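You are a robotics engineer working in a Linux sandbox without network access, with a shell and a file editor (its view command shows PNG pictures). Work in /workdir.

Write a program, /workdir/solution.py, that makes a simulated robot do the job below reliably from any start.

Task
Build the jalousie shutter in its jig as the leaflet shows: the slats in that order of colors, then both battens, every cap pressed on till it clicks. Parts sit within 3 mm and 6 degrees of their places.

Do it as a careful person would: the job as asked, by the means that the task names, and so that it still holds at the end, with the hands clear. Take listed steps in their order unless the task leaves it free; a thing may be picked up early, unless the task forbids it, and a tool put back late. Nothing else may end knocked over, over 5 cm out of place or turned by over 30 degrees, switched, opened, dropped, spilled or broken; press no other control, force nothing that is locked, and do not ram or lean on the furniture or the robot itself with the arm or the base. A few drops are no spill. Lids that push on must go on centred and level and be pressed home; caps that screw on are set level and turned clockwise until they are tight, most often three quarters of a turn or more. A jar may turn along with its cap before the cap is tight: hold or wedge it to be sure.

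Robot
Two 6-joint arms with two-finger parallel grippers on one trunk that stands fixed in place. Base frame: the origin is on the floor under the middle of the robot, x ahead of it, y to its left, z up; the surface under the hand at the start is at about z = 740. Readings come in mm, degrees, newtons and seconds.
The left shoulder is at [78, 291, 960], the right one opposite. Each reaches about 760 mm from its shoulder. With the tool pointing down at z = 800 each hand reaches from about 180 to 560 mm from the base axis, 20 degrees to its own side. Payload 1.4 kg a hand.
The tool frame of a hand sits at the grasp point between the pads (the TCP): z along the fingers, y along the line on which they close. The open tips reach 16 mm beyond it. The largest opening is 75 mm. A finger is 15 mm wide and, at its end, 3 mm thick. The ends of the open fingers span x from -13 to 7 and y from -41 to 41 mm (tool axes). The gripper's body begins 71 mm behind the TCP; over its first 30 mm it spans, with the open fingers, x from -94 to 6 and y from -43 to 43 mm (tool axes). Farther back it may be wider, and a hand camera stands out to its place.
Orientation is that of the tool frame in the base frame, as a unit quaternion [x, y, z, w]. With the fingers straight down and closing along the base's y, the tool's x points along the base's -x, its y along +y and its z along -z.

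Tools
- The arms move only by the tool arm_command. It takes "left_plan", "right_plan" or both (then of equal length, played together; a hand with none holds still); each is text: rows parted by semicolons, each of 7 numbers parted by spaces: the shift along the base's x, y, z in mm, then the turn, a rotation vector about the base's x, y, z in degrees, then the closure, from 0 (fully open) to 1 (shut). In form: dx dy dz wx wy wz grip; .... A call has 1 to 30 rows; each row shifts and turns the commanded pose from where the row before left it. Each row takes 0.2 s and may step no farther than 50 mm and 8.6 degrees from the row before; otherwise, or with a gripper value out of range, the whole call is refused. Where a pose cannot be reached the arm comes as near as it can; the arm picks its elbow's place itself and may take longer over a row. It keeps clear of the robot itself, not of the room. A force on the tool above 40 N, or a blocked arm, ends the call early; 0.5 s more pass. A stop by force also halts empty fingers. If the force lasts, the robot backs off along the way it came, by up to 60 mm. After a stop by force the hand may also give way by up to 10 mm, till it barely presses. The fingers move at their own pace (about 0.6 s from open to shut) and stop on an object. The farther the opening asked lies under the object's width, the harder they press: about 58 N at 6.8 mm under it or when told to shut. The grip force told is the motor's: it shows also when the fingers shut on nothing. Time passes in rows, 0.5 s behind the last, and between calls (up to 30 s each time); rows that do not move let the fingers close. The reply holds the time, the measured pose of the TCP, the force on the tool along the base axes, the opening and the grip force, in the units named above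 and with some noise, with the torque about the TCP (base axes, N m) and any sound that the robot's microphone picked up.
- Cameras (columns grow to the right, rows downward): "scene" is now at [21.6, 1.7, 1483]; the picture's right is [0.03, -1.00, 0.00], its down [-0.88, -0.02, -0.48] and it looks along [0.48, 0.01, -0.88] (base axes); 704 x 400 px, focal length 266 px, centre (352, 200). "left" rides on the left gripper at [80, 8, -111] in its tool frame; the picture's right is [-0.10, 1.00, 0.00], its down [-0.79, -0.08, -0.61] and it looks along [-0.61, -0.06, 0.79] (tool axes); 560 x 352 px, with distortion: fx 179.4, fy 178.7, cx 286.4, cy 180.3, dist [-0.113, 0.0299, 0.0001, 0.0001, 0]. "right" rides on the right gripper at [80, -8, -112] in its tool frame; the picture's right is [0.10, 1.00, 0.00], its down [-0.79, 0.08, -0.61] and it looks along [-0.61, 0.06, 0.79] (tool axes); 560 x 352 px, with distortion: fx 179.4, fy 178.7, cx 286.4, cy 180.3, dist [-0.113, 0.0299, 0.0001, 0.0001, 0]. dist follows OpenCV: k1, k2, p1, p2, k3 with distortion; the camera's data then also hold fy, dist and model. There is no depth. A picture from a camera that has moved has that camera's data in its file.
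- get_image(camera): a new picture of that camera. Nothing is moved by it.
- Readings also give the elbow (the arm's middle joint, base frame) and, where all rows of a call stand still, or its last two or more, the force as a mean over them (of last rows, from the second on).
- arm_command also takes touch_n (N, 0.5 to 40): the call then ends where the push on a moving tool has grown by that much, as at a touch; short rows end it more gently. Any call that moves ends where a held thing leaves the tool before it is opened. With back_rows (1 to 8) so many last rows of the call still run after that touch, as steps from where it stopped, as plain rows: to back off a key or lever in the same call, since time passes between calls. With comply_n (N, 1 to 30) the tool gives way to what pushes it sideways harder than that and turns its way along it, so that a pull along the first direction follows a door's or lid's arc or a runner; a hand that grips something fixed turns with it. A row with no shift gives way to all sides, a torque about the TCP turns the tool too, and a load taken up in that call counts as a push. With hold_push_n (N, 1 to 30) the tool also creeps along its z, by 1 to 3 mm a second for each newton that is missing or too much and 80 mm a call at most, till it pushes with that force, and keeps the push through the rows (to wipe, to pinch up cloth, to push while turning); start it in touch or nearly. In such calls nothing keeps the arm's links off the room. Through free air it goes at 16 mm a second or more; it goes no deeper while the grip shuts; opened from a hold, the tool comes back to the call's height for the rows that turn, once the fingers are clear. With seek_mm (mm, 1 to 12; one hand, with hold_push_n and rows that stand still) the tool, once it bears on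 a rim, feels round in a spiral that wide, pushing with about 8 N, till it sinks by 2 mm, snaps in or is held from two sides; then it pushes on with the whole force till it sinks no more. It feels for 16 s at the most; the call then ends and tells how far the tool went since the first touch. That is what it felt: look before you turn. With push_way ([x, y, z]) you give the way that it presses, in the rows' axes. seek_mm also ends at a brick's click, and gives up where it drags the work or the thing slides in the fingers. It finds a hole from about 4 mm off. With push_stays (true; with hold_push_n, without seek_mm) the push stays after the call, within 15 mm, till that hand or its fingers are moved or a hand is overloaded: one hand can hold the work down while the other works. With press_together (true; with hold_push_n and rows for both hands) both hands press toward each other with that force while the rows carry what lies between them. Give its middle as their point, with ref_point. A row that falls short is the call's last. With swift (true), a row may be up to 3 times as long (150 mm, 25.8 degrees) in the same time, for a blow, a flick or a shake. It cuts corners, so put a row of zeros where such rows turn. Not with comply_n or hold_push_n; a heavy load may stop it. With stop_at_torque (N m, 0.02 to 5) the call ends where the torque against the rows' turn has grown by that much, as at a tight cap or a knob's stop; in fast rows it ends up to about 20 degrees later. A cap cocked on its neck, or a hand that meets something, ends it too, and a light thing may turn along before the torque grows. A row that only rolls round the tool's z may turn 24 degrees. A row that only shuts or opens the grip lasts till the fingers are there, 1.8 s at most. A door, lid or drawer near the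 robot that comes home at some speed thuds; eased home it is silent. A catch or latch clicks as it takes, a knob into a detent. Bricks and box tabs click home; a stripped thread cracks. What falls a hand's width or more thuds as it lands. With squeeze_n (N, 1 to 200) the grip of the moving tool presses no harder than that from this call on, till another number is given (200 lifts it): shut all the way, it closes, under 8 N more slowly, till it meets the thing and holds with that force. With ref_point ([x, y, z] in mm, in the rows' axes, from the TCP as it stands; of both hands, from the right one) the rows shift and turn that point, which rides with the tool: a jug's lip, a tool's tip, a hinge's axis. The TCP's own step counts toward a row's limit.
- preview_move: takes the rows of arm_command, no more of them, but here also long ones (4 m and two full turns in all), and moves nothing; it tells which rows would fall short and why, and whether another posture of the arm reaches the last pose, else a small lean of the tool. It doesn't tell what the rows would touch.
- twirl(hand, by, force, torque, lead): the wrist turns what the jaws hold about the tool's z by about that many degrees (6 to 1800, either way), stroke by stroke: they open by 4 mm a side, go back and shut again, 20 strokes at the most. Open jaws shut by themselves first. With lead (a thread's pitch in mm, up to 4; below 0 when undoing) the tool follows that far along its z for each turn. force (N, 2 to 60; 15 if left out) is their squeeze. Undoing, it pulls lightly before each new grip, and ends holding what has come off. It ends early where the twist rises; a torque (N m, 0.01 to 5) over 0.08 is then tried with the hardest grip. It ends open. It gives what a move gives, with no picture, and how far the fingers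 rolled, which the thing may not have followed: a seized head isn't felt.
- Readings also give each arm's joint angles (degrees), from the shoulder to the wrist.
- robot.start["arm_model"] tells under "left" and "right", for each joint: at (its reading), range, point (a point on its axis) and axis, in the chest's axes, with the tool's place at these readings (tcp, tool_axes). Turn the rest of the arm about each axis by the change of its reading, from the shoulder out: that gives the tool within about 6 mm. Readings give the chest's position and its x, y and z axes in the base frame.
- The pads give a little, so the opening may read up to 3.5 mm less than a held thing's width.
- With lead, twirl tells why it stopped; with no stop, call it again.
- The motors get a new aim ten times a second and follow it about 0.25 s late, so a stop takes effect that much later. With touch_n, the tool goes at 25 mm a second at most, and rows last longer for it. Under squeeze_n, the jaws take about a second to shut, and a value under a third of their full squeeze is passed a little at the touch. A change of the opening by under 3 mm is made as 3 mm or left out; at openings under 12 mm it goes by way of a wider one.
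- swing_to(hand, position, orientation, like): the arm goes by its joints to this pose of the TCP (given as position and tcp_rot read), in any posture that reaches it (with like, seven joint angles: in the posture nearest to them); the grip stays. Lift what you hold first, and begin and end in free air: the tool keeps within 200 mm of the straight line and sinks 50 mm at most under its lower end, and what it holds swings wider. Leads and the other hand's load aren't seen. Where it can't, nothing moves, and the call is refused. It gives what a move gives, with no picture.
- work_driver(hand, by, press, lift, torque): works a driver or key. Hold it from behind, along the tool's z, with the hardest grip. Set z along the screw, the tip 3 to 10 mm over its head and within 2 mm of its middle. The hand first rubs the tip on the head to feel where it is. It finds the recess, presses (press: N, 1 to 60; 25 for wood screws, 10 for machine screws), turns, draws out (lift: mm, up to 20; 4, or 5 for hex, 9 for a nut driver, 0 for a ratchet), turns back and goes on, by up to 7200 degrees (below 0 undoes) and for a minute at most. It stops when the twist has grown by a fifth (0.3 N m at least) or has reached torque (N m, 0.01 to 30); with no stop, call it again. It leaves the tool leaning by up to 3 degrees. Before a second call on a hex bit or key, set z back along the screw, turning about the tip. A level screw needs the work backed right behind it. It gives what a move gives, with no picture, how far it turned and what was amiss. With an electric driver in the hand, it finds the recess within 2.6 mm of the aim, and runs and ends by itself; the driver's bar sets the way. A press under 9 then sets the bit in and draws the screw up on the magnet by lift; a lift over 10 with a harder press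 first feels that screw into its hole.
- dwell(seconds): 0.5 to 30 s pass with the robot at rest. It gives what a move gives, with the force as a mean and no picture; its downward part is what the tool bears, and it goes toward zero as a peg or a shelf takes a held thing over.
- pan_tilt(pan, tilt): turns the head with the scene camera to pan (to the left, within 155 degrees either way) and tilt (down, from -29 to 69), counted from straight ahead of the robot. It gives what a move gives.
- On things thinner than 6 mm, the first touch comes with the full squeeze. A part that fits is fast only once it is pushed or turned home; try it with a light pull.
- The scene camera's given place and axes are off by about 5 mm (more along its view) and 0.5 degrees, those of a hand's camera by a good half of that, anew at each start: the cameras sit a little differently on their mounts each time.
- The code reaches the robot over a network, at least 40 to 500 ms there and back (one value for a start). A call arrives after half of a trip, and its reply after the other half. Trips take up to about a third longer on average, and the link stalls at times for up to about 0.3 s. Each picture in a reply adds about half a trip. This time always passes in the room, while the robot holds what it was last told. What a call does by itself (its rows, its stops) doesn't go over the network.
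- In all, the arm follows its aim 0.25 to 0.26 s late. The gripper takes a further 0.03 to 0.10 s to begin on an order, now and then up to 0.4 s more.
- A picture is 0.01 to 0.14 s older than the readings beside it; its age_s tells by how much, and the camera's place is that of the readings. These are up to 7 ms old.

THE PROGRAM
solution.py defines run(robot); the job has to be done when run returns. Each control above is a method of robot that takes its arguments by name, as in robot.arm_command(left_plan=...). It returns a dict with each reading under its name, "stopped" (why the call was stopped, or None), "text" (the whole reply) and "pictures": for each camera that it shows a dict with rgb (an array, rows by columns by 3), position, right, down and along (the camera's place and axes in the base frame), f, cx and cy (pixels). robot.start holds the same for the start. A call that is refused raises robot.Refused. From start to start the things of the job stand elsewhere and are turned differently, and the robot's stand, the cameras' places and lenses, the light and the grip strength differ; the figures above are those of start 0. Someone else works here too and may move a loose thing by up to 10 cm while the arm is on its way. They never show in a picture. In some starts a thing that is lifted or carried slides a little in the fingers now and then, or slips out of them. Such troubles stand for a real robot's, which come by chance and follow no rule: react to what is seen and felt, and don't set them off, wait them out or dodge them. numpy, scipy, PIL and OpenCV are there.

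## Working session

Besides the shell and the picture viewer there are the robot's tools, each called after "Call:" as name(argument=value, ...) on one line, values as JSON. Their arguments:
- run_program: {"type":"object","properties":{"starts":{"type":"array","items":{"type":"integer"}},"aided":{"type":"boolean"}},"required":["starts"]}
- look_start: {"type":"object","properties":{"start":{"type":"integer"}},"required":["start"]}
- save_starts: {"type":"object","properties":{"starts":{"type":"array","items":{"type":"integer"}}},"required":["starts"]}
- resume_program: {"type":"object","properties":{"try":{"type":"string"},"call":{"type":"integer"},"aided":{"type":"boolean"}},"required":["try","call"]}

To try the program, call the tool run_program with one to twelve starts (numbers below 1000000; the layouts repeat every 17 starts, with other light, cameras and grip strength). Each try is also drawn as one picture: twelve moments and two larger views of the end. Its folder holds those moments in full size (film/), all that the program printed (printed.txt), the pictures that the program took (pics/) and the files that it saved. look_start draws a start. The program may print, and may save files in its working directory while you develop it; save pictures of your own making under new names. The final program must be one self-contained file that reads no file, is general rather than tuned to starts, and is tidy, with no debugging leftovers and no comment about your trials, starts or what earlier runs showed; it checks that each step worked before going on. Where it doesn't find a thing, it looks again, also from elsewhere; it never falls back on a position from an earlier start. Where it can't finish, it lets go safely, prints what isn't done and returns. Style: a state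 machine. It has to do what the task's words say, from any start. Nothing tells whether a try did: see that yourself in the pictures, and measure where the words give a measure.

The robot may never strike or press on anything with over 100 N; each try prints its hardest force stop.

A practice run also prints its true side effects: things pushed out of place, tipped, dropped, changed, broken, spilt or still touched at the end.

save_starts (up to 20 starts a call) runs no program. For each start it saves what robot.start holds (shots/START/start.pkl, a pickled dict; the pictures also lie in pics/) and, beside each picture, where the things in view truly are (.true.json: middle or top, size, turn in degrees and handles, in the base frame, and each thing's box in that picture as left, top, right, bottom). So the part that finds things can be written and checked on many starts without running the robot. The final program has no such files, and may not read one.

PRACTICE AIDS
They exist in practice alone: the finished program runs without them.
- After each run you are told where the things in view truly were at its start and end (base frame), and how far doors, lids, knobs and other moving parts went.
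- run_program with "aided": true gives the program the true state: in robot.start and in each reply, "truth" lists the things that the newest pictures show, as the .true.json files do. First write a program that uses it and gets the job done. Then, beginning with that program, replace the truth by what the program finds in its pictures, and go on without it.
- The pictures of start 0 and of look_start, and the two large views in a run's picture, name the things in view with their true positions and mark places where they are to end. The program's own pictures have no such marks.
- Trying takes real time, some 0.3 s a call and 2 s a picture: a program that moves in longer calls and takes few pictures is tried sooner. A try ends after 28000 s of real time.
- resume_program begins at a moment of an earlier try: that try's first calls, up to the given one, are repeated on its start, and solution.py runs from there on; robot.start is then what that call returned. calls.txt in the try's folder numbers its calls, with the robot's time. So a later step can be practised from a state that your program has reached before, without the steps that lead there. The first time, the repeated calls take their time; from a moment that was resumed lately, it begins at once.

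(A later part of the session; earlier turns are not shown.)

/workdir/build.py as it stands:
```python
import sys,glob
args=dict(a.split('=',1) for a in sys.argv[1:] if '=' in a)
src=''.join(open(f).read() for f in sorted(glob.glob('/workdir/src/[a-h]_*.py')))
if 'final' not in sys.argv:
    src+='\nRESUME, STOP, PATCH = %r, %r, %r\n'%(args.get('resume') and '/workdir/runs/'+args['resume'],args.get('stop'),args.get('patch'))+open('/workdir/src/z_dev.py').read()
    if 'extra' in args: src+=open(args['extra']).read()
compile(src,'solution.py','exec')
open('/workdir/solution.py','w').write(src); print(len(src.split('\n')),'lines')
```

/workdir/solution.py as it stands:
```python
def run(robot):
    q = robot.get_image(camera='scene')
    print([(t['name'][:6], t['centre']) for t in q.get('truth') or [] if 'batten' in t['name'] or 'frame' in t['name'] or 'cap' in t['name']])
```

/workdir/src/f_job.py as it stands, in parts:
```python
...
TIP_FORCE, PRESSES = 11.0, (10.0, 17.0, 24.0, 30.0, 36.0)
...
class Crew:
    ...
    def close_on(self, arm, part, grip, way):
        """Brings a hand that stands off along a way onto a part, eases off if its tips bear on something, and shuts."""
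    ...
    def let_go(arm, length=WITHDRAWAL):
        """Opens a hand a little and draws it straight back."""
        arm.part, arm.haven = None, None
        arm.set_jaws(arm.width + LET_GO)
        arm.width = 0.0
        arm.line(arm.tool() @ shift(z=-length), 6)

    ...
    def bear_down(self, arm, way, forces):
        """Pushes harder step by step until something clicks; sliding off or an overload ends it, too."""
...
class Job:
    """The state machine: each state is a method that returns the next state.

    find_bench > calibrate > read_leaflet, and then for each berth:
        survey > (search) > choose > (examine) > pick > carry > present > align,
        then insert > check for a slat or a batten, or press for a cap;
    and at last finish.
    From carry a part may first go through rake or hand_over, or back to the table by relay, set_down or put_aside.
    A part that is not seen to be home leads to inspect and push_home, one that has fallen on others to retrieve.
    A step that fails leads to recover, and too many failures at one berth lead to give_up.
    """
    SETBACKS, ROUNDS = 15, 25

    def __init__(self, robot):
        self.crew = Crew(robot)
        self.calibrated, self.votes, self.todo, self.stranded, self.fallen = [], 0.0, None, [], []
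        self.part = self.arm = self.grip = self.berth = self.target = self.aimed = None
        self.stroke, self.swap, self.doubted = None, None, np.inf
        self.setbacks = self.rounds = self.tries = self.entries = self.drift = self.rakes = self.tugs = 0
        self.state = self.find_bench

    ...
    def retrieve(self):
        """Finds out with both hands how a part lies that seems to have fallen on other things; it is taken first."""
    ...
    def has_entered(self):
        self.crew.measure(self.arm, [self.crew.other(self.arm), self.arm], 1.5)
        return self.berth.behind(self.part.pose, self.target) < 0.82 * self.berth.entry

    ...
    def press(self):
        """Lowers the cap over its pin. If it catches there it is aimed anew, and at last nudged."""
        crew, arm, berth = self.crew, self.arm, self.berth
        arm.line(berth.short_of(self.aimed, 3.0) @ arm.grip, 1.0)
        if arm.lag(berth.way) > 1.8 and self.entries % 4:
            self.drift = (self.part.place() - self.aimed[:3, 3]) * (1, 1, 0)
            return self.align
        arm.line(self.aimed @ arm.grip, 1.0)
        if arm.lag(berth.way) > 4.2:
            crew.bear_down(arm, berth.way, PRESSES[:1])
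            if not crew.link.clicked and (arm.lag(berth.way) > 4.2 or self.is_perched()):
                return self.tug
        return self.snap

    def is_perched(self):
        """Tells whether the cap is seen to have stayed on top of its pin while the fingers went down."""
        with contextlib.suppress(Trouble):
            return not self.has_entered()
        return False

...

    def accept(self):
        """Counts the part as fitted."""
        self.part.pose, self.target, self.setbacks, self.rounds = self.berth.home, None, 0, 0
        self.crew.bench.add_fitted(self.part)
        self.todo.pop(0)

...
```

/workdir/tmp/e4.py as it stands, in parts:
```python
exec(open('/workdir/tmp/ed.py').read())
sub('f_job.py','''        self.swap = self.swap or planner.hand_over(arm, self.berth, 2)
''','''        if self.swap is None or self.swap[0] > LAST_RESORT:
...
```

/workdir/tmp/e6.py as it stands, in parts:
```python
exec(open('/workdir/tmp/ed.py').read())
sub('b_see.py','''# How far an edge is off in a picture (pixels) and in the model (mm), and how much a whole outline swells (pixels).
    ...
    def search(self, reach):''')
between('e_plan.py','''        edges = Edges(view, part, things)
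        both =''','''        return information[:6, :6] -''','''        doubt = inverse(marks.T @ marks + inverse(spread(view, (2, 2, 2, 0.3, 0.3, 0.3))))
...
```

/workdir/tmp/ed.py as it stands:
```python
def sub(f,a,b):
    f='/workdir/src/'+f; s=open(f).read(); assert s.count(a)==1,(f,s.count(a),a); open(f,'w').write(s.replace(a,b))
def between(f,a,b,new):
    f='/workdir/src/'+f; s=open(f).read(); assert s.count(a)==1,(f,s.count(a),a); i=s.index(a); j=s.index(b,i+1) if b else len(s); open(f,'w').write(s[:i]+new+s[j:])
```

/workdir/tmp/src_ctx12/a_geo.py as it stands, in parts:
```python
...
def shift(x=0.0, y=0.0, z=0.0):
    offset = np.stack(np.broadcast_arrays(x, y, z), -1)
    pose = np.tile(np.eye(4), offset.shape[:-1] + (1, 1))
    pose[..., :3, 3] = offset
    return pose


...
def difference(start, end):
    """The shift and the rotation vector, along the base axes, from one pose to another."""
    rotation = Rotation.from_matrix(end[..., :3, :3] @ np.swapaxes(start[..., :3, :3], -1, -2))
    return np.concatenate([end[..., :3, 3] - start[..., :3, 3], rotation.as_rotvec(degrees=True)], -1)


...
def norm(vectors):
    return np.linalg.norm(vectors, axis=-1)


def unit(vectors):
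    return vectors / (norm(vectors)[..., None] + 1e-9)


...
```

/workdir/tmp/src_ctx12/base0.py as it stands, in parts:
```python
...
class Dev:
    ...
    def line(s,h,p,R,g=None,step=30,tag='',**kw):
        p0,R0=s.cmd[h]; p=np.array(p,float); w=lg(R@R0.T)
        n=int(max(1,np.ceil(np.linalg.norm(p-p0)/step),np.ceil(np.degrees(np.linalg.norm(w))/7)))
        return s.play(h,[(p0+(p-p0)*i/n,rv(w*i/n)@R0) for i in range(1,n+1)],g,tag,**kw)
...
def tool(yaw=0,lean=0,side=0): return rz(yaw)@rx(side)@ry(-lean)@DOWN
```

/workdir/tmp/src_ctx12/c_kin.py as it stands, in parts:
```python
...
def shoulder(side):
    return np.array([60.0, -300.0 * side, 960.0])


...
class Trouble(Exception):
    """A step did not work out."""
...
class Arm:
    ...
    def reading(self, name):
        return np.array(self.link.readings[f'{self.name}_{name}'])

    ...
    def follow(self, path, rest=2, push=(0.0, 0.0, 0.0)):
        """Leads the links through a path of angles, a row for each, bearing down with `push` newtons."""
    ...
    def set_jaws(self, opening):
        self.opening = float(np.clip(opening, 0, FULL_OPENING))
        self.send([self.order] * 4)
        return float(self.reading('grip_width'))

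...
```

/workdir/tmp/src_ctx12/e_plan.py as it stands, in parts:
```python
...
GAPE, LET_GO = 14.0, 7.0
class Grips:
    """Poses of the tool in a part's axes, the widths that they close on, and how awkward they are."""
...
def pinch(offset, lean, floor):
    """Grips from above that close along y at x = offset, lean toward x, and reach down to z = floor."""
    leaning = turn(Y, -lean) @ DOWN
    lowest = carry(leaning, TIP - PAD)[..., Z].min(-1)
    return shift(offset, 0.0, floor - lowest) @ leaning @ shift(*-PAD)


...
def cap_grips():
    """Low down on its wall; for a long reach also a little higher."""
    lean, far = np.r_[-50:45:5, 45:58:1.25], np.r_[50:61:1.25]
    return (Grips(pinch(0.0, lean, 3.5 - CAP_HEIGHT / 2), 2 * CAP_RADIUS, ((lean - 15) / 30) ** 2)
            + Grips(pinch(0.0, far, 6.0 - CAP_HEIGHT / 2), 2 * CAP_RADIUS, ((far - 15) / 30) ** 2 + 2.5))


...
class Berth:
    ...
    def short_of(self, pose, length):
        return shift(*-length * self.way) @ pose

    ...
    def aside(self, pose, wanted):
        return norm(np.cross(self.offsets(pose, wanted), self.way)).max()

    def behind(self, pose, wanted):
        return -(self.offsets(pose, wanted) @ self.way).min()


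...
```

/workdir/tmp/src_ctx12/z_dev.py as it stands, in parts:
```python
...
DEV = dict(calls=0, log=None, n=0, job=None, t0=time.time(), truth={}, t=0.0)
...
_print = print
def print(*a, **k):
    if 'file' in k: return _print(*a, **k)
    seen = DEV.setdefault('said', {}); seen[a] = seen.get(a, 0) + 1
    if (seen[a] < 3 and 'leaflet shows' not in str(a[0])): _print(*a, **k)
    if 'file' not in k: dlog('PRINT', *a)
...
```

```bash
cd /workdir; cat > tmp/x8.py <<'E'
def snap(self):
    crew, arm, berth = self.crew, self.arm, self.berth
    def show(t):
        m = difference(self.aimed @ arm.grip, arm.tool())
        q = DEV['robot'].get_image(camera='left')
        c = [t['centre'] for t in q.get('truth') or [] if ('cap' in t['name'] and norm(t['centre'] - berth.home[:3, 3]) < 40)]
        _print(t, 'F', arm.reading('force'), 'M', arm.reading('ft_torque'), 'off', m.round(1), 'click', crew.link.clicked, c)
        cv2.imwrite('x_%s.png' % str(t).replace(' ', '_'), q['pictures']['left']['rgb'][..., ::-1])
    radial = unit((arm.tool()[:3, 3] - shoulder(arm.side)) * (1, 1, 0)); side = np.cross(radial, berth.way)
    try:
        show('start')
        for k, lateral in enumerate(LATERALS):
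            for f in (10, 17, 24, 30, 36):
                arm.follow([arm.aim], push=f * (berth.way + lateral[0] * radial + lateral[1] * side))
                if f >= 24: show('%d %d' % (k, f))
                if crew.link.clicked: break
            arm.follow([arm.aim]); show('%d end' % k)
            if crew.link.clicked: break
    except Trouble as e:
        show(str(e)[:20])
Job.snap = snap
LATERALS = [(0, 0), (0, 0), (0.25, 0), (-0.25, 0), (0, 0.25), (0, -0.25)]
E
python3 build.py resume=033_start213/ck/607.pkl "patch=job.tugs=0" extra=tmp/x8.py
```

```text
2605 lines
```

Call:
resume_program(try="033_start213", call=607, aided=true)

```text
start 213: the program ran to its end; ended at 1955 s after 67 calls; force stops 0; side effects: jal batten1 is still touched; jal cap3 is still touched; picture: runs/037_start213/film.png
truly, at the start (base frame, mm): blue slat middle [461.0, 226.0, 771.0], turned -109.0 degrees; yellow slat middle [513.0, 377.0, 771.0], turned -109.0 degrees; red slat middle [474.0, 264.0, 771.0], turned -109.0 degrees; yellow slat middle [447.0, 188.0, 771.0], turned -109.0 degrees; blue slat middle [500.0, 339.0, 771.0], turned -109.0 degrees; red slat middle [487.0, 302.0, 771.0], turned -109.0 degrees; green batten middle [454.0, -53.0, 744.0], turned -92.0 degrees; green batten middle [697.0, -293.0, 744.0], turned 6.0 degrees; brass dome cap middle [573.0, -478.0, 747.0], turned -127.0 degrees; brass dome cap middle [493.0, -270.0, 747.0], turned -147.0 degrees; brass dome cap middle [756.0, -379.0, 747.0], turned 20.0 degrees; slat holder middle [480.0, 283.0, 751.0], turned -109.0 degrees
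truly, at the end (base frame, mm): yellow slat middle [645.0, 36.0, 765.0], turned -90.0 degrees; blue slat middle [646.0, 72.0, 765.0], turned -90.0 degrees; red slat middle [645.0, 0.0, 765.0], turned -90.0 degrees; green batten middle [728.0, -20.0, 792.0], turned -90.0 degrees; green batten middle [563.0, -18.0, 792.0], turned 90.0 degrees; brass dome cap middle [563.0, -129.0, 803.0], turned -110.0 degrees; brass dome cap middle [728.0, 91.0, 803.0], turned -53.0 degrees; brass dome cap middle [728.0, -129.0, 803.0], turned -82.0 degrees; brass dome cap middle [563.0, 91.0, 804.0], turned 89.0 degrees; shutter frame middle [646.0, -19.0, 773.0], turned -90.0 degrees; slat holder middle [480.0, 283.0, 751.0], turned -109.0 degrees; leaflet middle [919.0, 65.0, 873.0], turned -102.0 degrees
-7.   4.3] M [ 0.01 -0.09 -0.02] off [ 0.5  0.6  2.   1.1 -0.4  0. ] click False [[563.0, 91.0, 805.0]]
1 24 F [ 0.1 -1.2 19.3] M [-0.01  0.16  0.01] off [-4.  -2.4 -8.4  0.   1.5 -0.1] click False [[563.0, 91.0, 804.0]]
1 30 F [ 1.2 -1.6 24.2] M [0.02 0.15 0.05] off [ -4.9  -2.6 -10.6  -0.1   1.8   0. ] click False [[563.0, 91.0, 804.0]]
1 36 F [ 1.4  1.1 24.8] M [0.19 0.16 0.01] off [ -6.6  -4.  -16.1  -0.5   2.5  -0.1] click False [[563.0, 91.0, 804.0]]
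1 end F [1.6 0.  3.3] M [-0.01  0.07  0.06] off [0.8 0.6 2.5 0.8 0.2 0.2] click False [[563.0, 91.0, 805.0]]
2 24 F [-7.1 -6.9 20.4] M [0.05 0.11 0.07] off [-1.2 -1.5 -6.   0.3  1.   0.1] click False [[563.0, 91.0, 804.0]]
2 30 F [-3.8 -5.9 23.7] M [0.09 0.16 0.09] off [-3.7 -2.2 -9.4 -0.1  1.6  0.1] click False [[563.0, 91.0, 804.0]]
2 36 F [-6.1 -7.2 25.8] M [0.22 0.09 0.13] off [ -4.8  -3.3 -13.8  -0.2   1.7   0. ] click False [[563.0, 91.0, 804.0]]
2 end F [-10.5 -10.7   3.7] M [ 0.06 -0.1   0.1 ] off [ 0.7  1.6  2.3  0.4  0.  -0.1] click False [[563.0, 91.0, 805.0]]
3 24 F [-1.5 -3.2 20.5] M [ 0.2   0.   -0.01] off [-5.2 -2.3 -9.4 -0.1  1.8  0. ] click False [[563.0, 91.0, 804.0]]
3 30 F [ 6.4  2.3 22.9] M [0.13 0.16 0.05] off [ -7.   -2.8 -13.1  -0.3   2.4   0.1] click False [[563.0, 91.0, 804.0]]
3 36 F [ 9.1  5.2 25.8] M [0.19 0.18 0.08] off [ -8.9  -3.5 -18.3  -0.7   3.1   0.1] click False [[563.0, 91.0, 804.0]]
3 end F [-9.9 -7.3  5.7] M [ 0.   -0.08  0.01] off [ 0.6  0.5  0.4  0.4 -0.  -0. ] click False [[563.0, 91.0, 804.0]]
4 24 F [ 1.3 -7.  20.2] M [ 0.2  -0.05  0.09] off [-5.6  0.9 -7.3  0.5  1.3  0.6] click False [[563.0, 91.0, 804.0]]
4 30 F [ 4.6 -6.7 23.2] M [0.24 0.04 0.09] off [ -7.5   0.3 -10.2   0.    2.2   0.6] click False [[563.0, 91.0, 803.0]]
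4 36 F [ 1.4 -7.9 23.3] M [ 0.38 -0.16  0.09] off [ -9.7  -0.3 -16.2  -0.4   2.7   0.6] click False [[563.0, 91.0, 803.0]]
4 end F [-11.8  -8.1   3.6] M [-0.04 -0.12 -0.03] off [1.1 0.1 0.6 0.5 0.3 0. ] click False [[563.0, 91.0, 804.0]]
5 24 F [-0.1  1.1 19. ] M [0.14 0.22 0.19] off [-1.2 -6.2 -8.8 -0.2  1.  -0.5] click False [[563.0, 91.0, 803.0]]
5 30 F [-5.7 -2.  23.5] M [0.33 0.07 0.14] off [ -2.   -7.3 -11.7  -0.6   1.5  -0.6] click False [[563.0, 91.0, 803.0]]
5 36 F [ 1.9  2.9 24.8] M [0.31 0.2  0.22] off [ -3.6  -8.7 -17.7  -1.1   2.1  -0.6] click False [[563.0, 91.0, 803.0]]
5 end F [-12.5  -9.8   5.5] M [-0.05 -0.13 -0.01] off [ 0.9  0.6  0.2  0.3  0.4 -0. ] click False [[563.0, 91.0, 804.0]]
real 243 s, robot 1955 s, calls 649
```

```bash
cd /workdir; python3 - <<'E'
exec(open('/workdir/tmp/ed.py').read())
between('f_job.py','''            if not crew.link.clicked and (arm.lag(berth.way) > 4.2 or self.is_perched()):''','''    def accept(self):''','''            if not crew.link.clicked and not self.is_on_pin():
                return self.tug
        return self.snap

    def is_on_pin(self):
        """Tells whether the hand has come down over the pin, and the cap is not seen to have stayed behind."""
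        berth, cap = self.berth, self.part
        if max(berth.behind(cap.pose, self.target), berth.aside(cap.pose, self.target)) > 4.2:
            return False
        with contextlib.suppress(Trouble):
            return self.has_entered()
        return True

    def snap(self):
        """Presses the cap till it clicks."""
        crew, arm, berth = self.crew, self.arm, self.berth
        crew.bear_down(arm, berth.way, PRESSES)
        if not crew.link.clicked or berth.behind(self.part.pose, self.target) > 6:
            crew.link.clicked = False
            return self.regrip if self.regrips < 2 and self.is_on_pin() else self.tug
        self.accept()
        crew.let_go(arm)
        return self.survey

    def regrip(self):
        """Takes the cap anew on its pin, a little higher up, since the fingertips may have met the batten first."""
        crew, arm, berth, cap = self.crew, self.arm, self.berth, self.part
        print(f'regrip: {berth.name} has not clicked')
        self.regrips += 1
        grip = Grips(shift(z=2.0) @ arm.grip, arm.width, 0.0)
        arm.part, cap.pose = None, berth.short_of(self.target, 2.0)
        arm.set_jaws(arm.width + LET_GO)
        crew.close_on(arm, cap, grip, berth.way)
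        arm.line(self.target @ arm.grip, 1.0)
        return self.snap

    def tug(self):
        """Tries the cap with a light pull; one that jams on its pin would lift the frame, so it has to stay on."""
        arm, berth = self.arm, self.berth
        arm.line(berth.short_of(self.aimed, 13.0) @ arm.grip, 2)
        if arm.lag(-berth.way) < 6:
            raise Trouble(f'{berth.name} has not gone onto its pin')
        arm.line(self.aimed @ arm.grip, 2)
        if self.regrips < 2:
            return self.regrip
        self.crew.let_go(arm)
        return self.inspect

''')
sub('f_job.py','self.setbacks = self.rounds = self.tries = self.entries = self.drift = self.rakes = self.tugs = 0','self.setbacks = self.rounds = self.tries = self.entries = self.drift = self.rakes = self.regrips = 0')
sub('f_job.py','        self.tries = self.entries = self.drift = self.rakes = self.tugs = 0','        self.tries = self.entries = self.drift = self.rakes = self.regrips = 0')
sub('f_job.py','then insert > check for a slat or a batten, or press for a cap;','then insert > check for a slat or a batten, or press > snap for a cap;')
sub('f_job.py','''    A part that is not seen to be home leads to inspect and push_home, one that has fallen on others to retrieve.
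''','''    A part that is not seen to be home leads to inspect and push_home, one that has fallen on others to retrieve,
    and a cap that does not click to regrip or tug.
''')
sub('e_plan.py','Grips(pinch(0.0, lean, 3.5 - CAP_HEIGHT / 2)','Grips(pinch(0.0, lean, 4.0 - CAP_HEIGHT / 2)')
E
python3 build.py resume=033_start213/ck/607.pkl "patch=job.regrips=0"
```

```text
2598 lines
```

Call:
resume_program(try="033_start213", call=607, aided=true)

```text
start 213: the program ran to its end; ended at 1931 s after 27 calls; force stops 0; side effects: none; picture: runs/038_start213/film.png
truly, at the start (base frame, mm): blue slat middle [461.0, 226.0, 771.0], turned -109.0 degrees; yellow slat middle [513.0, 377.0, 771.0], turned -109.0 degrees; red slat middle [474.0, 264.0, 771.0], turned -109.0 degrees; yellow slat middle [447.0, 188.0, 771.0], turned -109.0 degrees; blue slat middle [500.0, 339.0, 771.0], turned -109.0 degrees; red slat middle [487.0, 302.0, 771.0], turned -109.0 degrees; green batten middle [454.0, -53.0, 744.0], turned -92.0 degrees; green batten middle [697.0, -293.0, 744.0], turned 6.0 degrees; brass dome cap middle [573.0, -478.0, 747.0], turned -127.0 degrees; brass dome cap middle [493.0, -270.0, 747.0], turned -147.0 degrees; brass dome cap middle [756.0, -379.0, 747.0], turned 20.0 degrees; slat holder middle [480.0, 283.0, 751.0], turned -109.0 degrees
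truly, at the end (base frame, mm): blue slat middle [646.0, -72.0, 765.0], turned 90.0 degrees; yellow slat middle [645.0, 36.0, 765.0], turned -90.0 degrees; red slat middle [646.0, -108.0, 765.0], turned -90.0 degrees; yellow slat middle [646.0, -36.0, 765.0], turned 90.0 degrees; blue slat middle [646.0, 72.0, 765.0], turned -90.0 degrees; red slat middle [645.0, 0.0, 765.0], turned -90.0 degrees; green batten middle [728.0, -20.0, 792.0], turned -90.0 degrees; green batten middle [563.0, -18.0, 792.0], turned 90.0 degrees; brass dome cap middle [563.0, -129.0, 803.0], turned -110.0 degrees; brass dome cap middle [728.0, 91.0, 803.0], turned -53.0 degrees; brass dome cap middle [728.0, -129.0, 803.0], turned -82.0 degrees; brass dome cap middle [563.0, 91.0, 803.0], turned 86.0 degrees; slat holder middle [480.0, 283.0, 751.0], turned -109.0 degrees
regrip: cap 4 has not clicked
the shutter is built
real 111 s, robot 1931 s, calls 634
```

```bash
cd /workdir && wc -l src/*.py && cat build.py && awk 'length>120{print FILENAME": "FNR}' src/[a-f]_*.py; ls; ls runs 2>/dev/null | tail -20
```

```text
   296 src/a_geo.py
   292 src/b_see.py
    67 src/base0.py
   393 src/c_kin.py
   178 src/d_survey.py
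   496 src/e_plan.py
   774 src/f_job.py
   166 src/z_dev.py
  2662 total
import sys,glob
args=dict(a.split('=',1) for a in sys.argv[1:] if '=' in a)
src=''.join(open(f).read() for f in sorted(glob.glob('/workdir/src/[a-h]_*.py')))
if 'final' not in sys.argv:
    src+='\nRESUME, STOP, PATCH = %r, %r, %r\n'%(args.get('resume') and '/workdir/runs/'+args['resume'],args.get('stop'),args.get('patch'))+open('/workdir/src/z_dev.py').read()
    if 'extra' in args: src+=open(args['extra']).read()
compile(src,'solution.py','exec')
open('/workdir/solution.py','w').write(src); print(len(src.split('\n')),'lines')
build.py
dev.txt
ev.sh
kin0.py
lg.sh
mont.py
ovz.py
pics
pm.py
runs
shots
solution.py
src
start0
tmp
zoom.py
031_start210
031_start211
032_start201
033_start212
033_start213
033_start214
033_start215
033_start216
033_start217
033_start218
033_start219
033_start220
033_start224
033_start225
033_start228
034_start228
035_start213
036_start213
037_start213
038_start213
```

```bash
cd /workdir && sed -n 1,420p src/f_job.py
```

```text
# ---------------------------------------------------------------- looking, travelling and gripping

HEAD_TURNS = ((0.0, 52.0), (-25.0, 60.0), (25.0, 60.0))
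TIP_FORCE, PRESSES = 11.0, (10.0, 17.0, 24.0, 30.0, 36.0)
HARD_TO_GET = 3.5


class Crew:
    """The head and the two arms at work on the bench."""

    def __init__(self, robot):
        self.link, self.chance = Link(robot), np.random.default_rng(1)
        self.arms = [Arm(self.link, 'left'), Arm(self.link, 'right')]
        self.bench, self.planner, self.oriented = None, None, {}

    def other(self, arm):
        return self.arms[arm is self.arms[0]]

    def things(self):
        return self.bench.things() + [arm.part for arm in self.arms if arm.part]

    def overview(self, pan, tilt):
        if norm(np.array(self.link.readings['head pan, tilt']) - (pan, tilt)) > 1:
            self.link.call('pan_tilt', pan=pan, tilt=tilt)
        picture = self.link.picture('scene')
        robot = [thing for arm in self.arms for thing in arm.body() + [arm.part] if thing]
        return View(Lens(picture), camera_pose(picture), robot, picture['rgb'])

    def take_stock(self):
        """Finds the loose parts anew with the head's camera, and gives its view."""
        view = self.overview(*HEAD_TURNS[0])
        self.bench.steady(view)
        self.bench.loose = []
        self.bench.take_stock(view)
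        return view

    def view(self, arm, rgb):
        pose = arm.calibration.camera(arm.joints, arm.sense)
        return View(arm.lens, pose, arm.body()[:3] + self.other(arm).body(), rgb)

    def orient(self, arm, rgb):
        """Corrects an arm's calibration by what its camera shows of the frame; tells whether it could."""
        view, things = self.view(arm, rgb), self.things()
        pairs, doubt = [(view, mark) for mark in self.bench.landmarks()], arm.calibration.doubt(arm.joints, arm.sense)
        if sum(len(Edges(view, thing, things).points) for _, thing in pairs) < 25:
            return False
        lost = blur(view, pairs, things, doubt) > 5
        if lost:
            turn_to_frame(view, self.bench.frame, things, 8)
            doubt = doubt / 4
        fit = best_fit(view, pairs, things, doubt, 0.8, 30 if lost else 4)
        if fit.count < 20 or fit.share < (0.72 if lost else 0.45):
            return False
        arm.learn(fit)
        return True

    def look(self, arm):
        rgb = arm.snap()
        if arm.order is not self.oriented.get(arm) and self.orient(arm, rgb):
            self.oriented[arm] = arm.order
        return self.view(arm, rgb)

    def go(self, arm, goals, wanted=15):
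        """Takes an arm to the first of these angles that it can get to."""
        for goal in goals:
            route = self.planner.route(arm, goal, wanted)
            if route is not None:
                return arm.sweep_through(route)
        raise Trouble(f'the {arm.name} arm finds no free way')

    def go_to(self, arm, pose):
        angles, slack = arm.calibration.solve(pose)
        if slack < 0:
            raise Trouble(f'the {arm.name} arm cannot reach its pose')
        self.go(arm, [angles])

    def park(self, arm):
        if norm(arm.aim - PARKED) > 25:
            self.go(arm, [PARKED, *PARKED + 20 * unit(self.chance.normal(size=(12, 6)))])
        arm.opening = arm.opening if arm.part else FULL_OPENING

    def park_both(self):
        with contextlib.suppress(Trouble):
            self.park(self.arms[0])
        for arm in reversed(self.arms):
            self.park(arm)

    def calibrate(self, arm):
        """Looks at the frame from several sides, to find how the camera sits and how the joints err."""
        arm.calibration = Calibration(arm.side)
        arm.restart()
        middle, shots = self.bench.frame.place() + (0, 0, 30), []
        spots = self.planner.viewpoints(arm, middle, (220, 400), 47, self.planner.obstacles(arm), 150)
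        while len(spots) and len(shots) < 7:
            seen = np.array([shot[0] for shot in shots] or [spots.mean(0)])
            novelty = norm((spots[:, None] - seen) * (2, 1.5, 1, 1, 1, 0.6)).min(1)
            index = novelty.argmax() if shots else novelty.argmin()
            route, spots = self.planner.route(arm, spots[index], 40), np.delete(spots, index, 0)
            if route is not None:
                arm.sweep_through(route)
                rgb = arm.snap()
                shots.append((arm.joints, arm.sense, rgb))
        self.go(arm, [PARKED], 40)
        parked = arm.snap(), arm.joints, arm.sense
        arm.calibration.find_mount(arm.lens, [shot[2] for shot in shots] + [parked[0]])
        for _ in range(2):
            missed = []
            for arm.joints, arm.sense, rgb in shots:
                arm.calibration.travel(np.full(6, 90.0))
                if not self.orient(arm, rgb):
                    missed.append((arm.joints, arm.sense, rgb))
            shots = missed
        arm.calibration.travel(np.full(6, 90.0))
        arm.joints, arm.sense = parked[1:]
        arm.aim = arm.turning_point = arm.angles()
        if len(shots) > 2:
            raise Trouble(f'the {arm.name} camera does not find the frame')

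    def locate(self, part, views, covariances, enough=0.8):
        """Fits a part to these views within ever wider bounds; if they do not show it, leaves it and gives None."""
        start, best, pairs = part.pose, None, [(view, part) for view in views]
        for rank, covariance in enumerate(covariances):
            if best is None or best.merit < enough:
                part.pose = start
                fit = best_fit(part, pairs, self.things(), covariance, 0.8, 8 + 10 * rank)
                best = fit if best is None or (fit.merit > best.merit + 0.04 and fit.surprise < 3.5) else best
        seen = best.count >= 8 and best.share >= 0.55
        part.pose = best.pose if seen else start
        return best if seen else None

    def look_around(self, part, arms):
        """Views of a resting part, each by one of these arms and from another side."""
        views, known = [], 0.0
        for arm in arms:
            self.park(self.other(arm))
            self.go(arm, self.planner.lookouts(arm, part, [], self.other(arm).body(), known))
            views.append(self.look(arm))
            known = known + self.planner.insight(arm, arm.aim, FULL_OPENING, part, [])
        return views

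    def in_sight(self, part, view):
        return len(Edges(view, part, self.things()).points) >= 12

    def spot(self, part, view, *sizes):
        """Finds a resting part again, by about these sizes from where it was; its holder moves with it."""
        start = part.pose
        fit = self.locate(part, [view], [spread(part, (size, size, 1, 0.3, 0.3, 0.4 * size)) for size in sizes], 0.6)
        if fit and isinstance(part, Slat) and part.stands():
            for thing in self.bench.holders + self.bench.loose:
                if isinstance(thing, Holder) or (isinstance(thing, Slat) and thing.stands() and thing is not part):
                    thing.pose = part.pose @ inverse(start) @ thing.pose
        return fit

    def close_on(self, arm, part, grip, way):
        """Brings a hand that stands off along a way onto a part, eases off if its tips bear on something, and shuts."""
        tool = part.pose @ grip.poses[0]
        arm.settle(tool, way)
        if arm.reading('force') @ way < -TIP_FORCE:
            arm.line(shift(*-way) @ tool, 1.0)
        width = arm.set_jaws(0.0)
        if not -4.5 < width - grip.widths[0] < 2.5:
            arm.set_jaws(grip.widths[0] + GAPE)
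            raise Trouble(f'the grip missed the part and shut to {width:.0f} mm')
        arm.part, arm.grip, arm.width, arm.unseen = part, grip.poses[0], grip.widths[0], 0

    @staticmethod
    def let_go(arm, length=WITHDRAWAL):
        """Opens a hand a little and draws it straight back."""
        arm.part, arm.haven = None, None
        arm.set_jaws(arm.width + LET_GO)
        arm.width = 0.0
        arm.line(arm.tool() @ shift(z=-length), 6)

    @staticmethod
    def draw_back(arm):
        """Takes a hand back to where its close work began, with its part if it still holds one."""
        if not arm.holds():
            arm.part, arm.width = None, 0.0
            if arm.opening == 0:
                arm.set_jaws(arm.reading('grip_width') + LET_GO)
        haven, arm.haven = arm.haven, None
        if haven is not None and gap(arm.tool(), haven)[0] > 5:
            arm.line(haven, 5)

    def bear_down(self, arm, way, forces):
        """Pushes harder step by step until something clicks; sliding off or an overload ends it, too."""
        start = arm.tool()
        with contextlib.suppress(Trouble):
            for force in forces:
                if not self.link.clicked and norm(np.cross(difference(start, arm.tool())[:3], way)) < force / 3:
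                    arm.follow([arm.aim], push=force * way)
            arm.follow([arm.aim])

    def put_down(self, arm, tool):
        """Lowers a hand to a pose at which what it holds rests on the table, and lets go."""
        self.go_to(arm, shift(z=25.0) @ tool)
        arm.settle(shift(z=8.0) @ tool, UPRIGHT, 2.0)
        arm.line(shift(z=-2.0) @ tool, 2)
        self.bench.loose.append(arm.part)
        self.let_go(arm)

    def measure(self, arm, cameras, size):
        """Finds with these arms' cameras how a part, which may have slid by about `size`, sits in the fingers."""
        views, part, pad = [self.look(each) for each in cameras], arm.part, arm.tool() @ shift(*PAD)
        bounds = ((size, 1.2, 1.5 * size), (6, 3, 9), (12, 6, 18))
        if isinstance(part, Cap):
            bounds = ((size, 1.2, 0.6 * size), (2.5, 2, 6))
            for view in views:
                self.sight_on(view, min(self.bench.pins, key=lambda pin: norm(pin.place() - part.place())))
        covariances = [spread(part, (slide, 0.8, slide, roll, swivel, roll), pad) for slide, roll, swivel in bounds]
        if arm not in cameras:
            covariances = [each + spread(part, (size,) * 3 + (0.5,) * 3) for each in covariances]
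        if not self.locate(part, views, covariances, 0.55 if isinstance(part, Cap) else 0.8):
            arm.unseen += 1
            raise Trouble('the part is not seen in the hand')
        arm.grip, arm.unseen = inverse(part.pose) @ arm.tool(), 0

    def sight_on(self, view, pin):
        """Turns a view a little, so that it shows a pin just where it is."""
        start = view.pose
        fit = best_fit(view, [(view, pin)], self.things(), spread(view, (0.01,) * 3 + (0.45, 0.45, 0.01)), 0.8, 10)
        if fit.count < 5 or fit.share < 0.55:
            view.pose = start

    def refine(self, arm, watcher, size):
        """Makes a small correction to a held part's pose; tells whether a hand's camera shows it well enough."""
        seen = self.locate(arm.part, [self.look(watcher)], [spread(arm.part, (size,) * 3 + (0.3 * size,) * 3)])
        arm.grip = inverse(arm.part.pose) @ arm.tool() if seen else arm.grip
        return seen is not None

    def outlooks(self):
        """Yields views of the bench from elsewhere: with the head turned, then from the hands."""
        for pan, tilt in HEAD_TURNS[1:]:
            view = self.overview(pan, tilt)
            self.bench.steady(view)
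            yield view
        for arm in self.arms:
            for x, y in grid((700, 550, 350), (100, 400)):
                spot = np.array([x, -arm.side * y, TABLE])
                angles = self.planner.viewpoints(arm, spot, (250, 380), 30, self.planner.obstacles(arm), 40)
                eyes = (arm.calibration.frames(angles)[:, 6] @ arm.calibration.mount)[:, :3, 3]
                self.go(arm, np.vstack([angles[np.argsort(norm((eyes - spot)[:, :2]))], PARKED]))
                yield self.look(arm)
            self.park(arm)


# ---------------------------------------------------------------- the job

class Job:
    """The state machine: each state is a method that returns the next state.

    find_bench > calibrate > read_leaflet, and then for each berth:
        survey > (search) > choose > (examine) > pick > carry > present > align,
        then insert > check for a slat or a batten, or press > snap for a cap;
    and at last finish.
    From carry a part may first go through rake or hand_over, or back to the table by relay, set_down or put_aside.
    A part that is not seen to be home leads to inspect and push_home, one that has fallen on others to retrieve,
    and a cap that does not click to regrip or tug.
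    A step that fails leads to recover, and too many failures at one berth lead to give_up.
    """
    SETBACKS, ROUNDS = 15, 25

    def __init__(self, robot):
        self.crew = Crew(robot)
        self.calibrated, self.votes, self.todo, self.stranded, self.fallen = [], 0.0, None, [], []
        self.part = self.arm = self.grip = self.berth = self.target = self.aimed = None
        self.stroke, self.swap, self.doubted = None, None, np.inf
        self.setbacks = self.rounds = self.tries = self.entries = self.drift = self.rakes = self.regrips = 0
        self.state = self.find_bench

    def run(self):
        while self.state:
            self.step()

    def step(self):
        try:
            self.state = self.state()
        except (Trouble, ValueError, cv2.error) as trouble:
            self.state = self.setback(trouble, self.recover)

    def setback(self, what, remedy):
        print(f'{self.state.__name__}: {what}')
        self.setbacks += 1
        return remedy if self.setbacks <= self.SETBACKS else self.give_up

    def replan(self):
        crew = self.crew
        crew.planner = Planner(crew.arms, crew.bench, crew.chance, 0.15 * self.setbacks)

    def find_bench(self):
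        crew = self.crew
        for arm in crew.arms:
            arm.sweep_through([PARKED])
        view = crew.overview(*HEAD_TURNS[self.setbacks % len(HEAD_TURNS)])
        crew.bench = Bench(view)
        crew.bench.take_stock(view)
        self.votes = crew.bench.read_order(view)
        self.replan()
        return self.calibrate

    def calibrate(self):
        for arm in self.crew.arms:
            if arm not in self.calibrated:
                self.crew.calibrate(arm)
                self.calibrated.append(arm)
        return self.read_leaflet

    def read_leaflet(self):
        crew, bench, leaflet = self.crew, self.crew.bench, self.crew.bench.leaflet
        panel = carry(leaflet.pose, np.array([[0.0, -155.0, 65.0]]))[0]
        arm = crew.arms[(int(panel[Y] < 0) + self.setbacks) % 2]
        angles = crew.planner.viewpoints(arm, panel, (230, 380), 30, crew.planner.obstacles(arm), 60)
        eyes = (arm.calibration.frames(angles)[:, 6] @ arm.calibration.mount)[:, :3, 3]
        crew.go(arm, angles[np.argsort(norm(eyes - (panel - 230 * leaflet.pose[:3, X])))])
        view = crew.look(arm)
        best_fit(leaflet, [(view, leaflet)], crew.things(), spread(leaflet, (3, 3, 2, 0.3, 0.5, 0.7)), 0.7, 8)
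        self.votes = self.votes + 2 * bench.read_order(view)
        order = [SLAT_COLOURS[index] for index in self.votes.argmax(1)]
        if sorted(order) != sorted(SLAT_COLOURS * 2):
            raise Trouble('the order of the colours is not clear')
        print('the leaflet shows, from the right:', ', '.join(order))
        self.todo, self.setbacks = berths(bench.frame, order), 0
        return self.survey

    def survey(self):
        crew = self.crew
        crew.park_both()
        self.rounds += 1
        if not self.todo or self.rounds > self.ROUNDS:
            return self.give_up if self.todo else self.finish
        self.berth, self.target = self.todo[0], None
        view, colour = crew.take_stock(), self.berth.colour
        if self.berth.kind is not Cap and len(self.stock(colour)) < self.needed(colour):
            self.fallen = list(crew.bench.find_propped(view, colour))
        return self.retrieve if self.fallen else self.search if self.lacking() else self.choose

    def retrieve(self):
        """Finds out with both hands how a part lies that seems to have fallen on other things; it is taken first."""
        crew, fallen, self.fallen = self.crew, self.fallen, []
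        for part in fallen:
            crew.bench.loose.append(part)
            views = crew.look_around(part, crew.arms)
            crew.park_both()
            bounds = [spread(part, (6, 4, 4, roll, 2, 2), part.pose) for roll in (3, 10, 25)]
            if crew.locate(part, views, bounds):
                self.replan()
                choice = crew.planner.first_grip([part], self.berth)
                if choice is None:
                    raise Trouble('the fallen part cannot be gripped')
                self.part, self.arm, self.grip = choice
                return self.pick
            crew.bench.loose.remove(part)
        return self.search if self.lacking() else self.choose

    def needed(self, colour):
        return sum(berth.colour == colour for berth in self.todo)

    def lacking(self):
        """The colour of a part that is wanted and not in sight; all caps are looked for before the battens go on."""
        if not self.stock(self.berth.colour):
            return self.berth.colour
        wants_caps = self.berth.kind is Batten and self.setbacks < 3
        return 'brass' if wants_caps and len(self.stock('brass')) < len(PINS) else None

    def stock(self, colour):
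        """The loose parts of a colour: as many as are still needed, and less clear ones after setbacks."""
        parts = [part for part in self.crew.bench.loose if part.colour == colour]
        return parts[:self.needed(colour) + self.setbacks // 2]

    def search(self):
        """Looks from elsewhere for another part that might do."""
        bench, colour = self.crew.bench, self.lacking() or self.berth.colour
        known, bench.mirages = self.stock(colour), bench.mirages[-1:] if self.setbacks % 2 else []
        for view in self.crew.outlooks():
            bench.take_stock(view)
            if self.stock(colour) != known:
                return self.choose
        raise Trouble(f'a {colour} part is not in sight')

    def choose(self):
        """Chooses a part and a grip. Caps that the battens would shut off are brought nearer before these go on."""
        self.replan()
        planner, parts = self.crew.planner, self.stock(self.berth.colour)
        caps = self.stock('brass') if self.berth.kind is Batten else []
        self.stranded = [cap for cap in caps if planner.fetching(cap) > HARD_TO_GET]
        errand = planner.errand(self.stranded, 12.0 if self.setbacks < 3 else 3.0)
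        choice = None if errand or not self.stranded else planner.rake_grip(parts, self.stranded)
        errand = errand or (None if choice else planner.errand(self.stranded))
        if errand:
            self.berth, *choice = errand
        choice = choice or planner.first_grip(parts, self.berth)
        if choice is None:
            return self.setback(f'no grip brings a part to {self.berth.name}', self.search)
        self.part, self.arm, self.grip = choice
        return self.examine if self.berth.kind is Cap else self.pick

    def examine(self):
        """Looks at the chosen cap from two sides; one that has fallen over is first set upright."""
        crew, cap = self.crew, self.part
        self.arm.opening = FULL_OPENING
        views = crew.look_around(cap, [self.arm] * 2)
        crew.spot(cap, views[-1], 3.0, 8.0)
        find_attitude(cap, views, crew.things())
        self.find(views[-1], 1.5, 5.0)
        if not cap.stands():
            errand = crew.planner.errand([cap])
            if errand is None:
                raise Trouble('the fallen cap cannot be gripped')
            self.berth, self.part, self.arm, self.grip = errand
        return self.pick

    def find(self, view, *sizes):
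        """Finds the chosen part again in a view that should show it.

        A long part's sides fit wherever it has been pushed along its length; if its ends are not seen as well,
        its place has to be confirmed from above.
        """
        crew, part = self.crew, self.part
```

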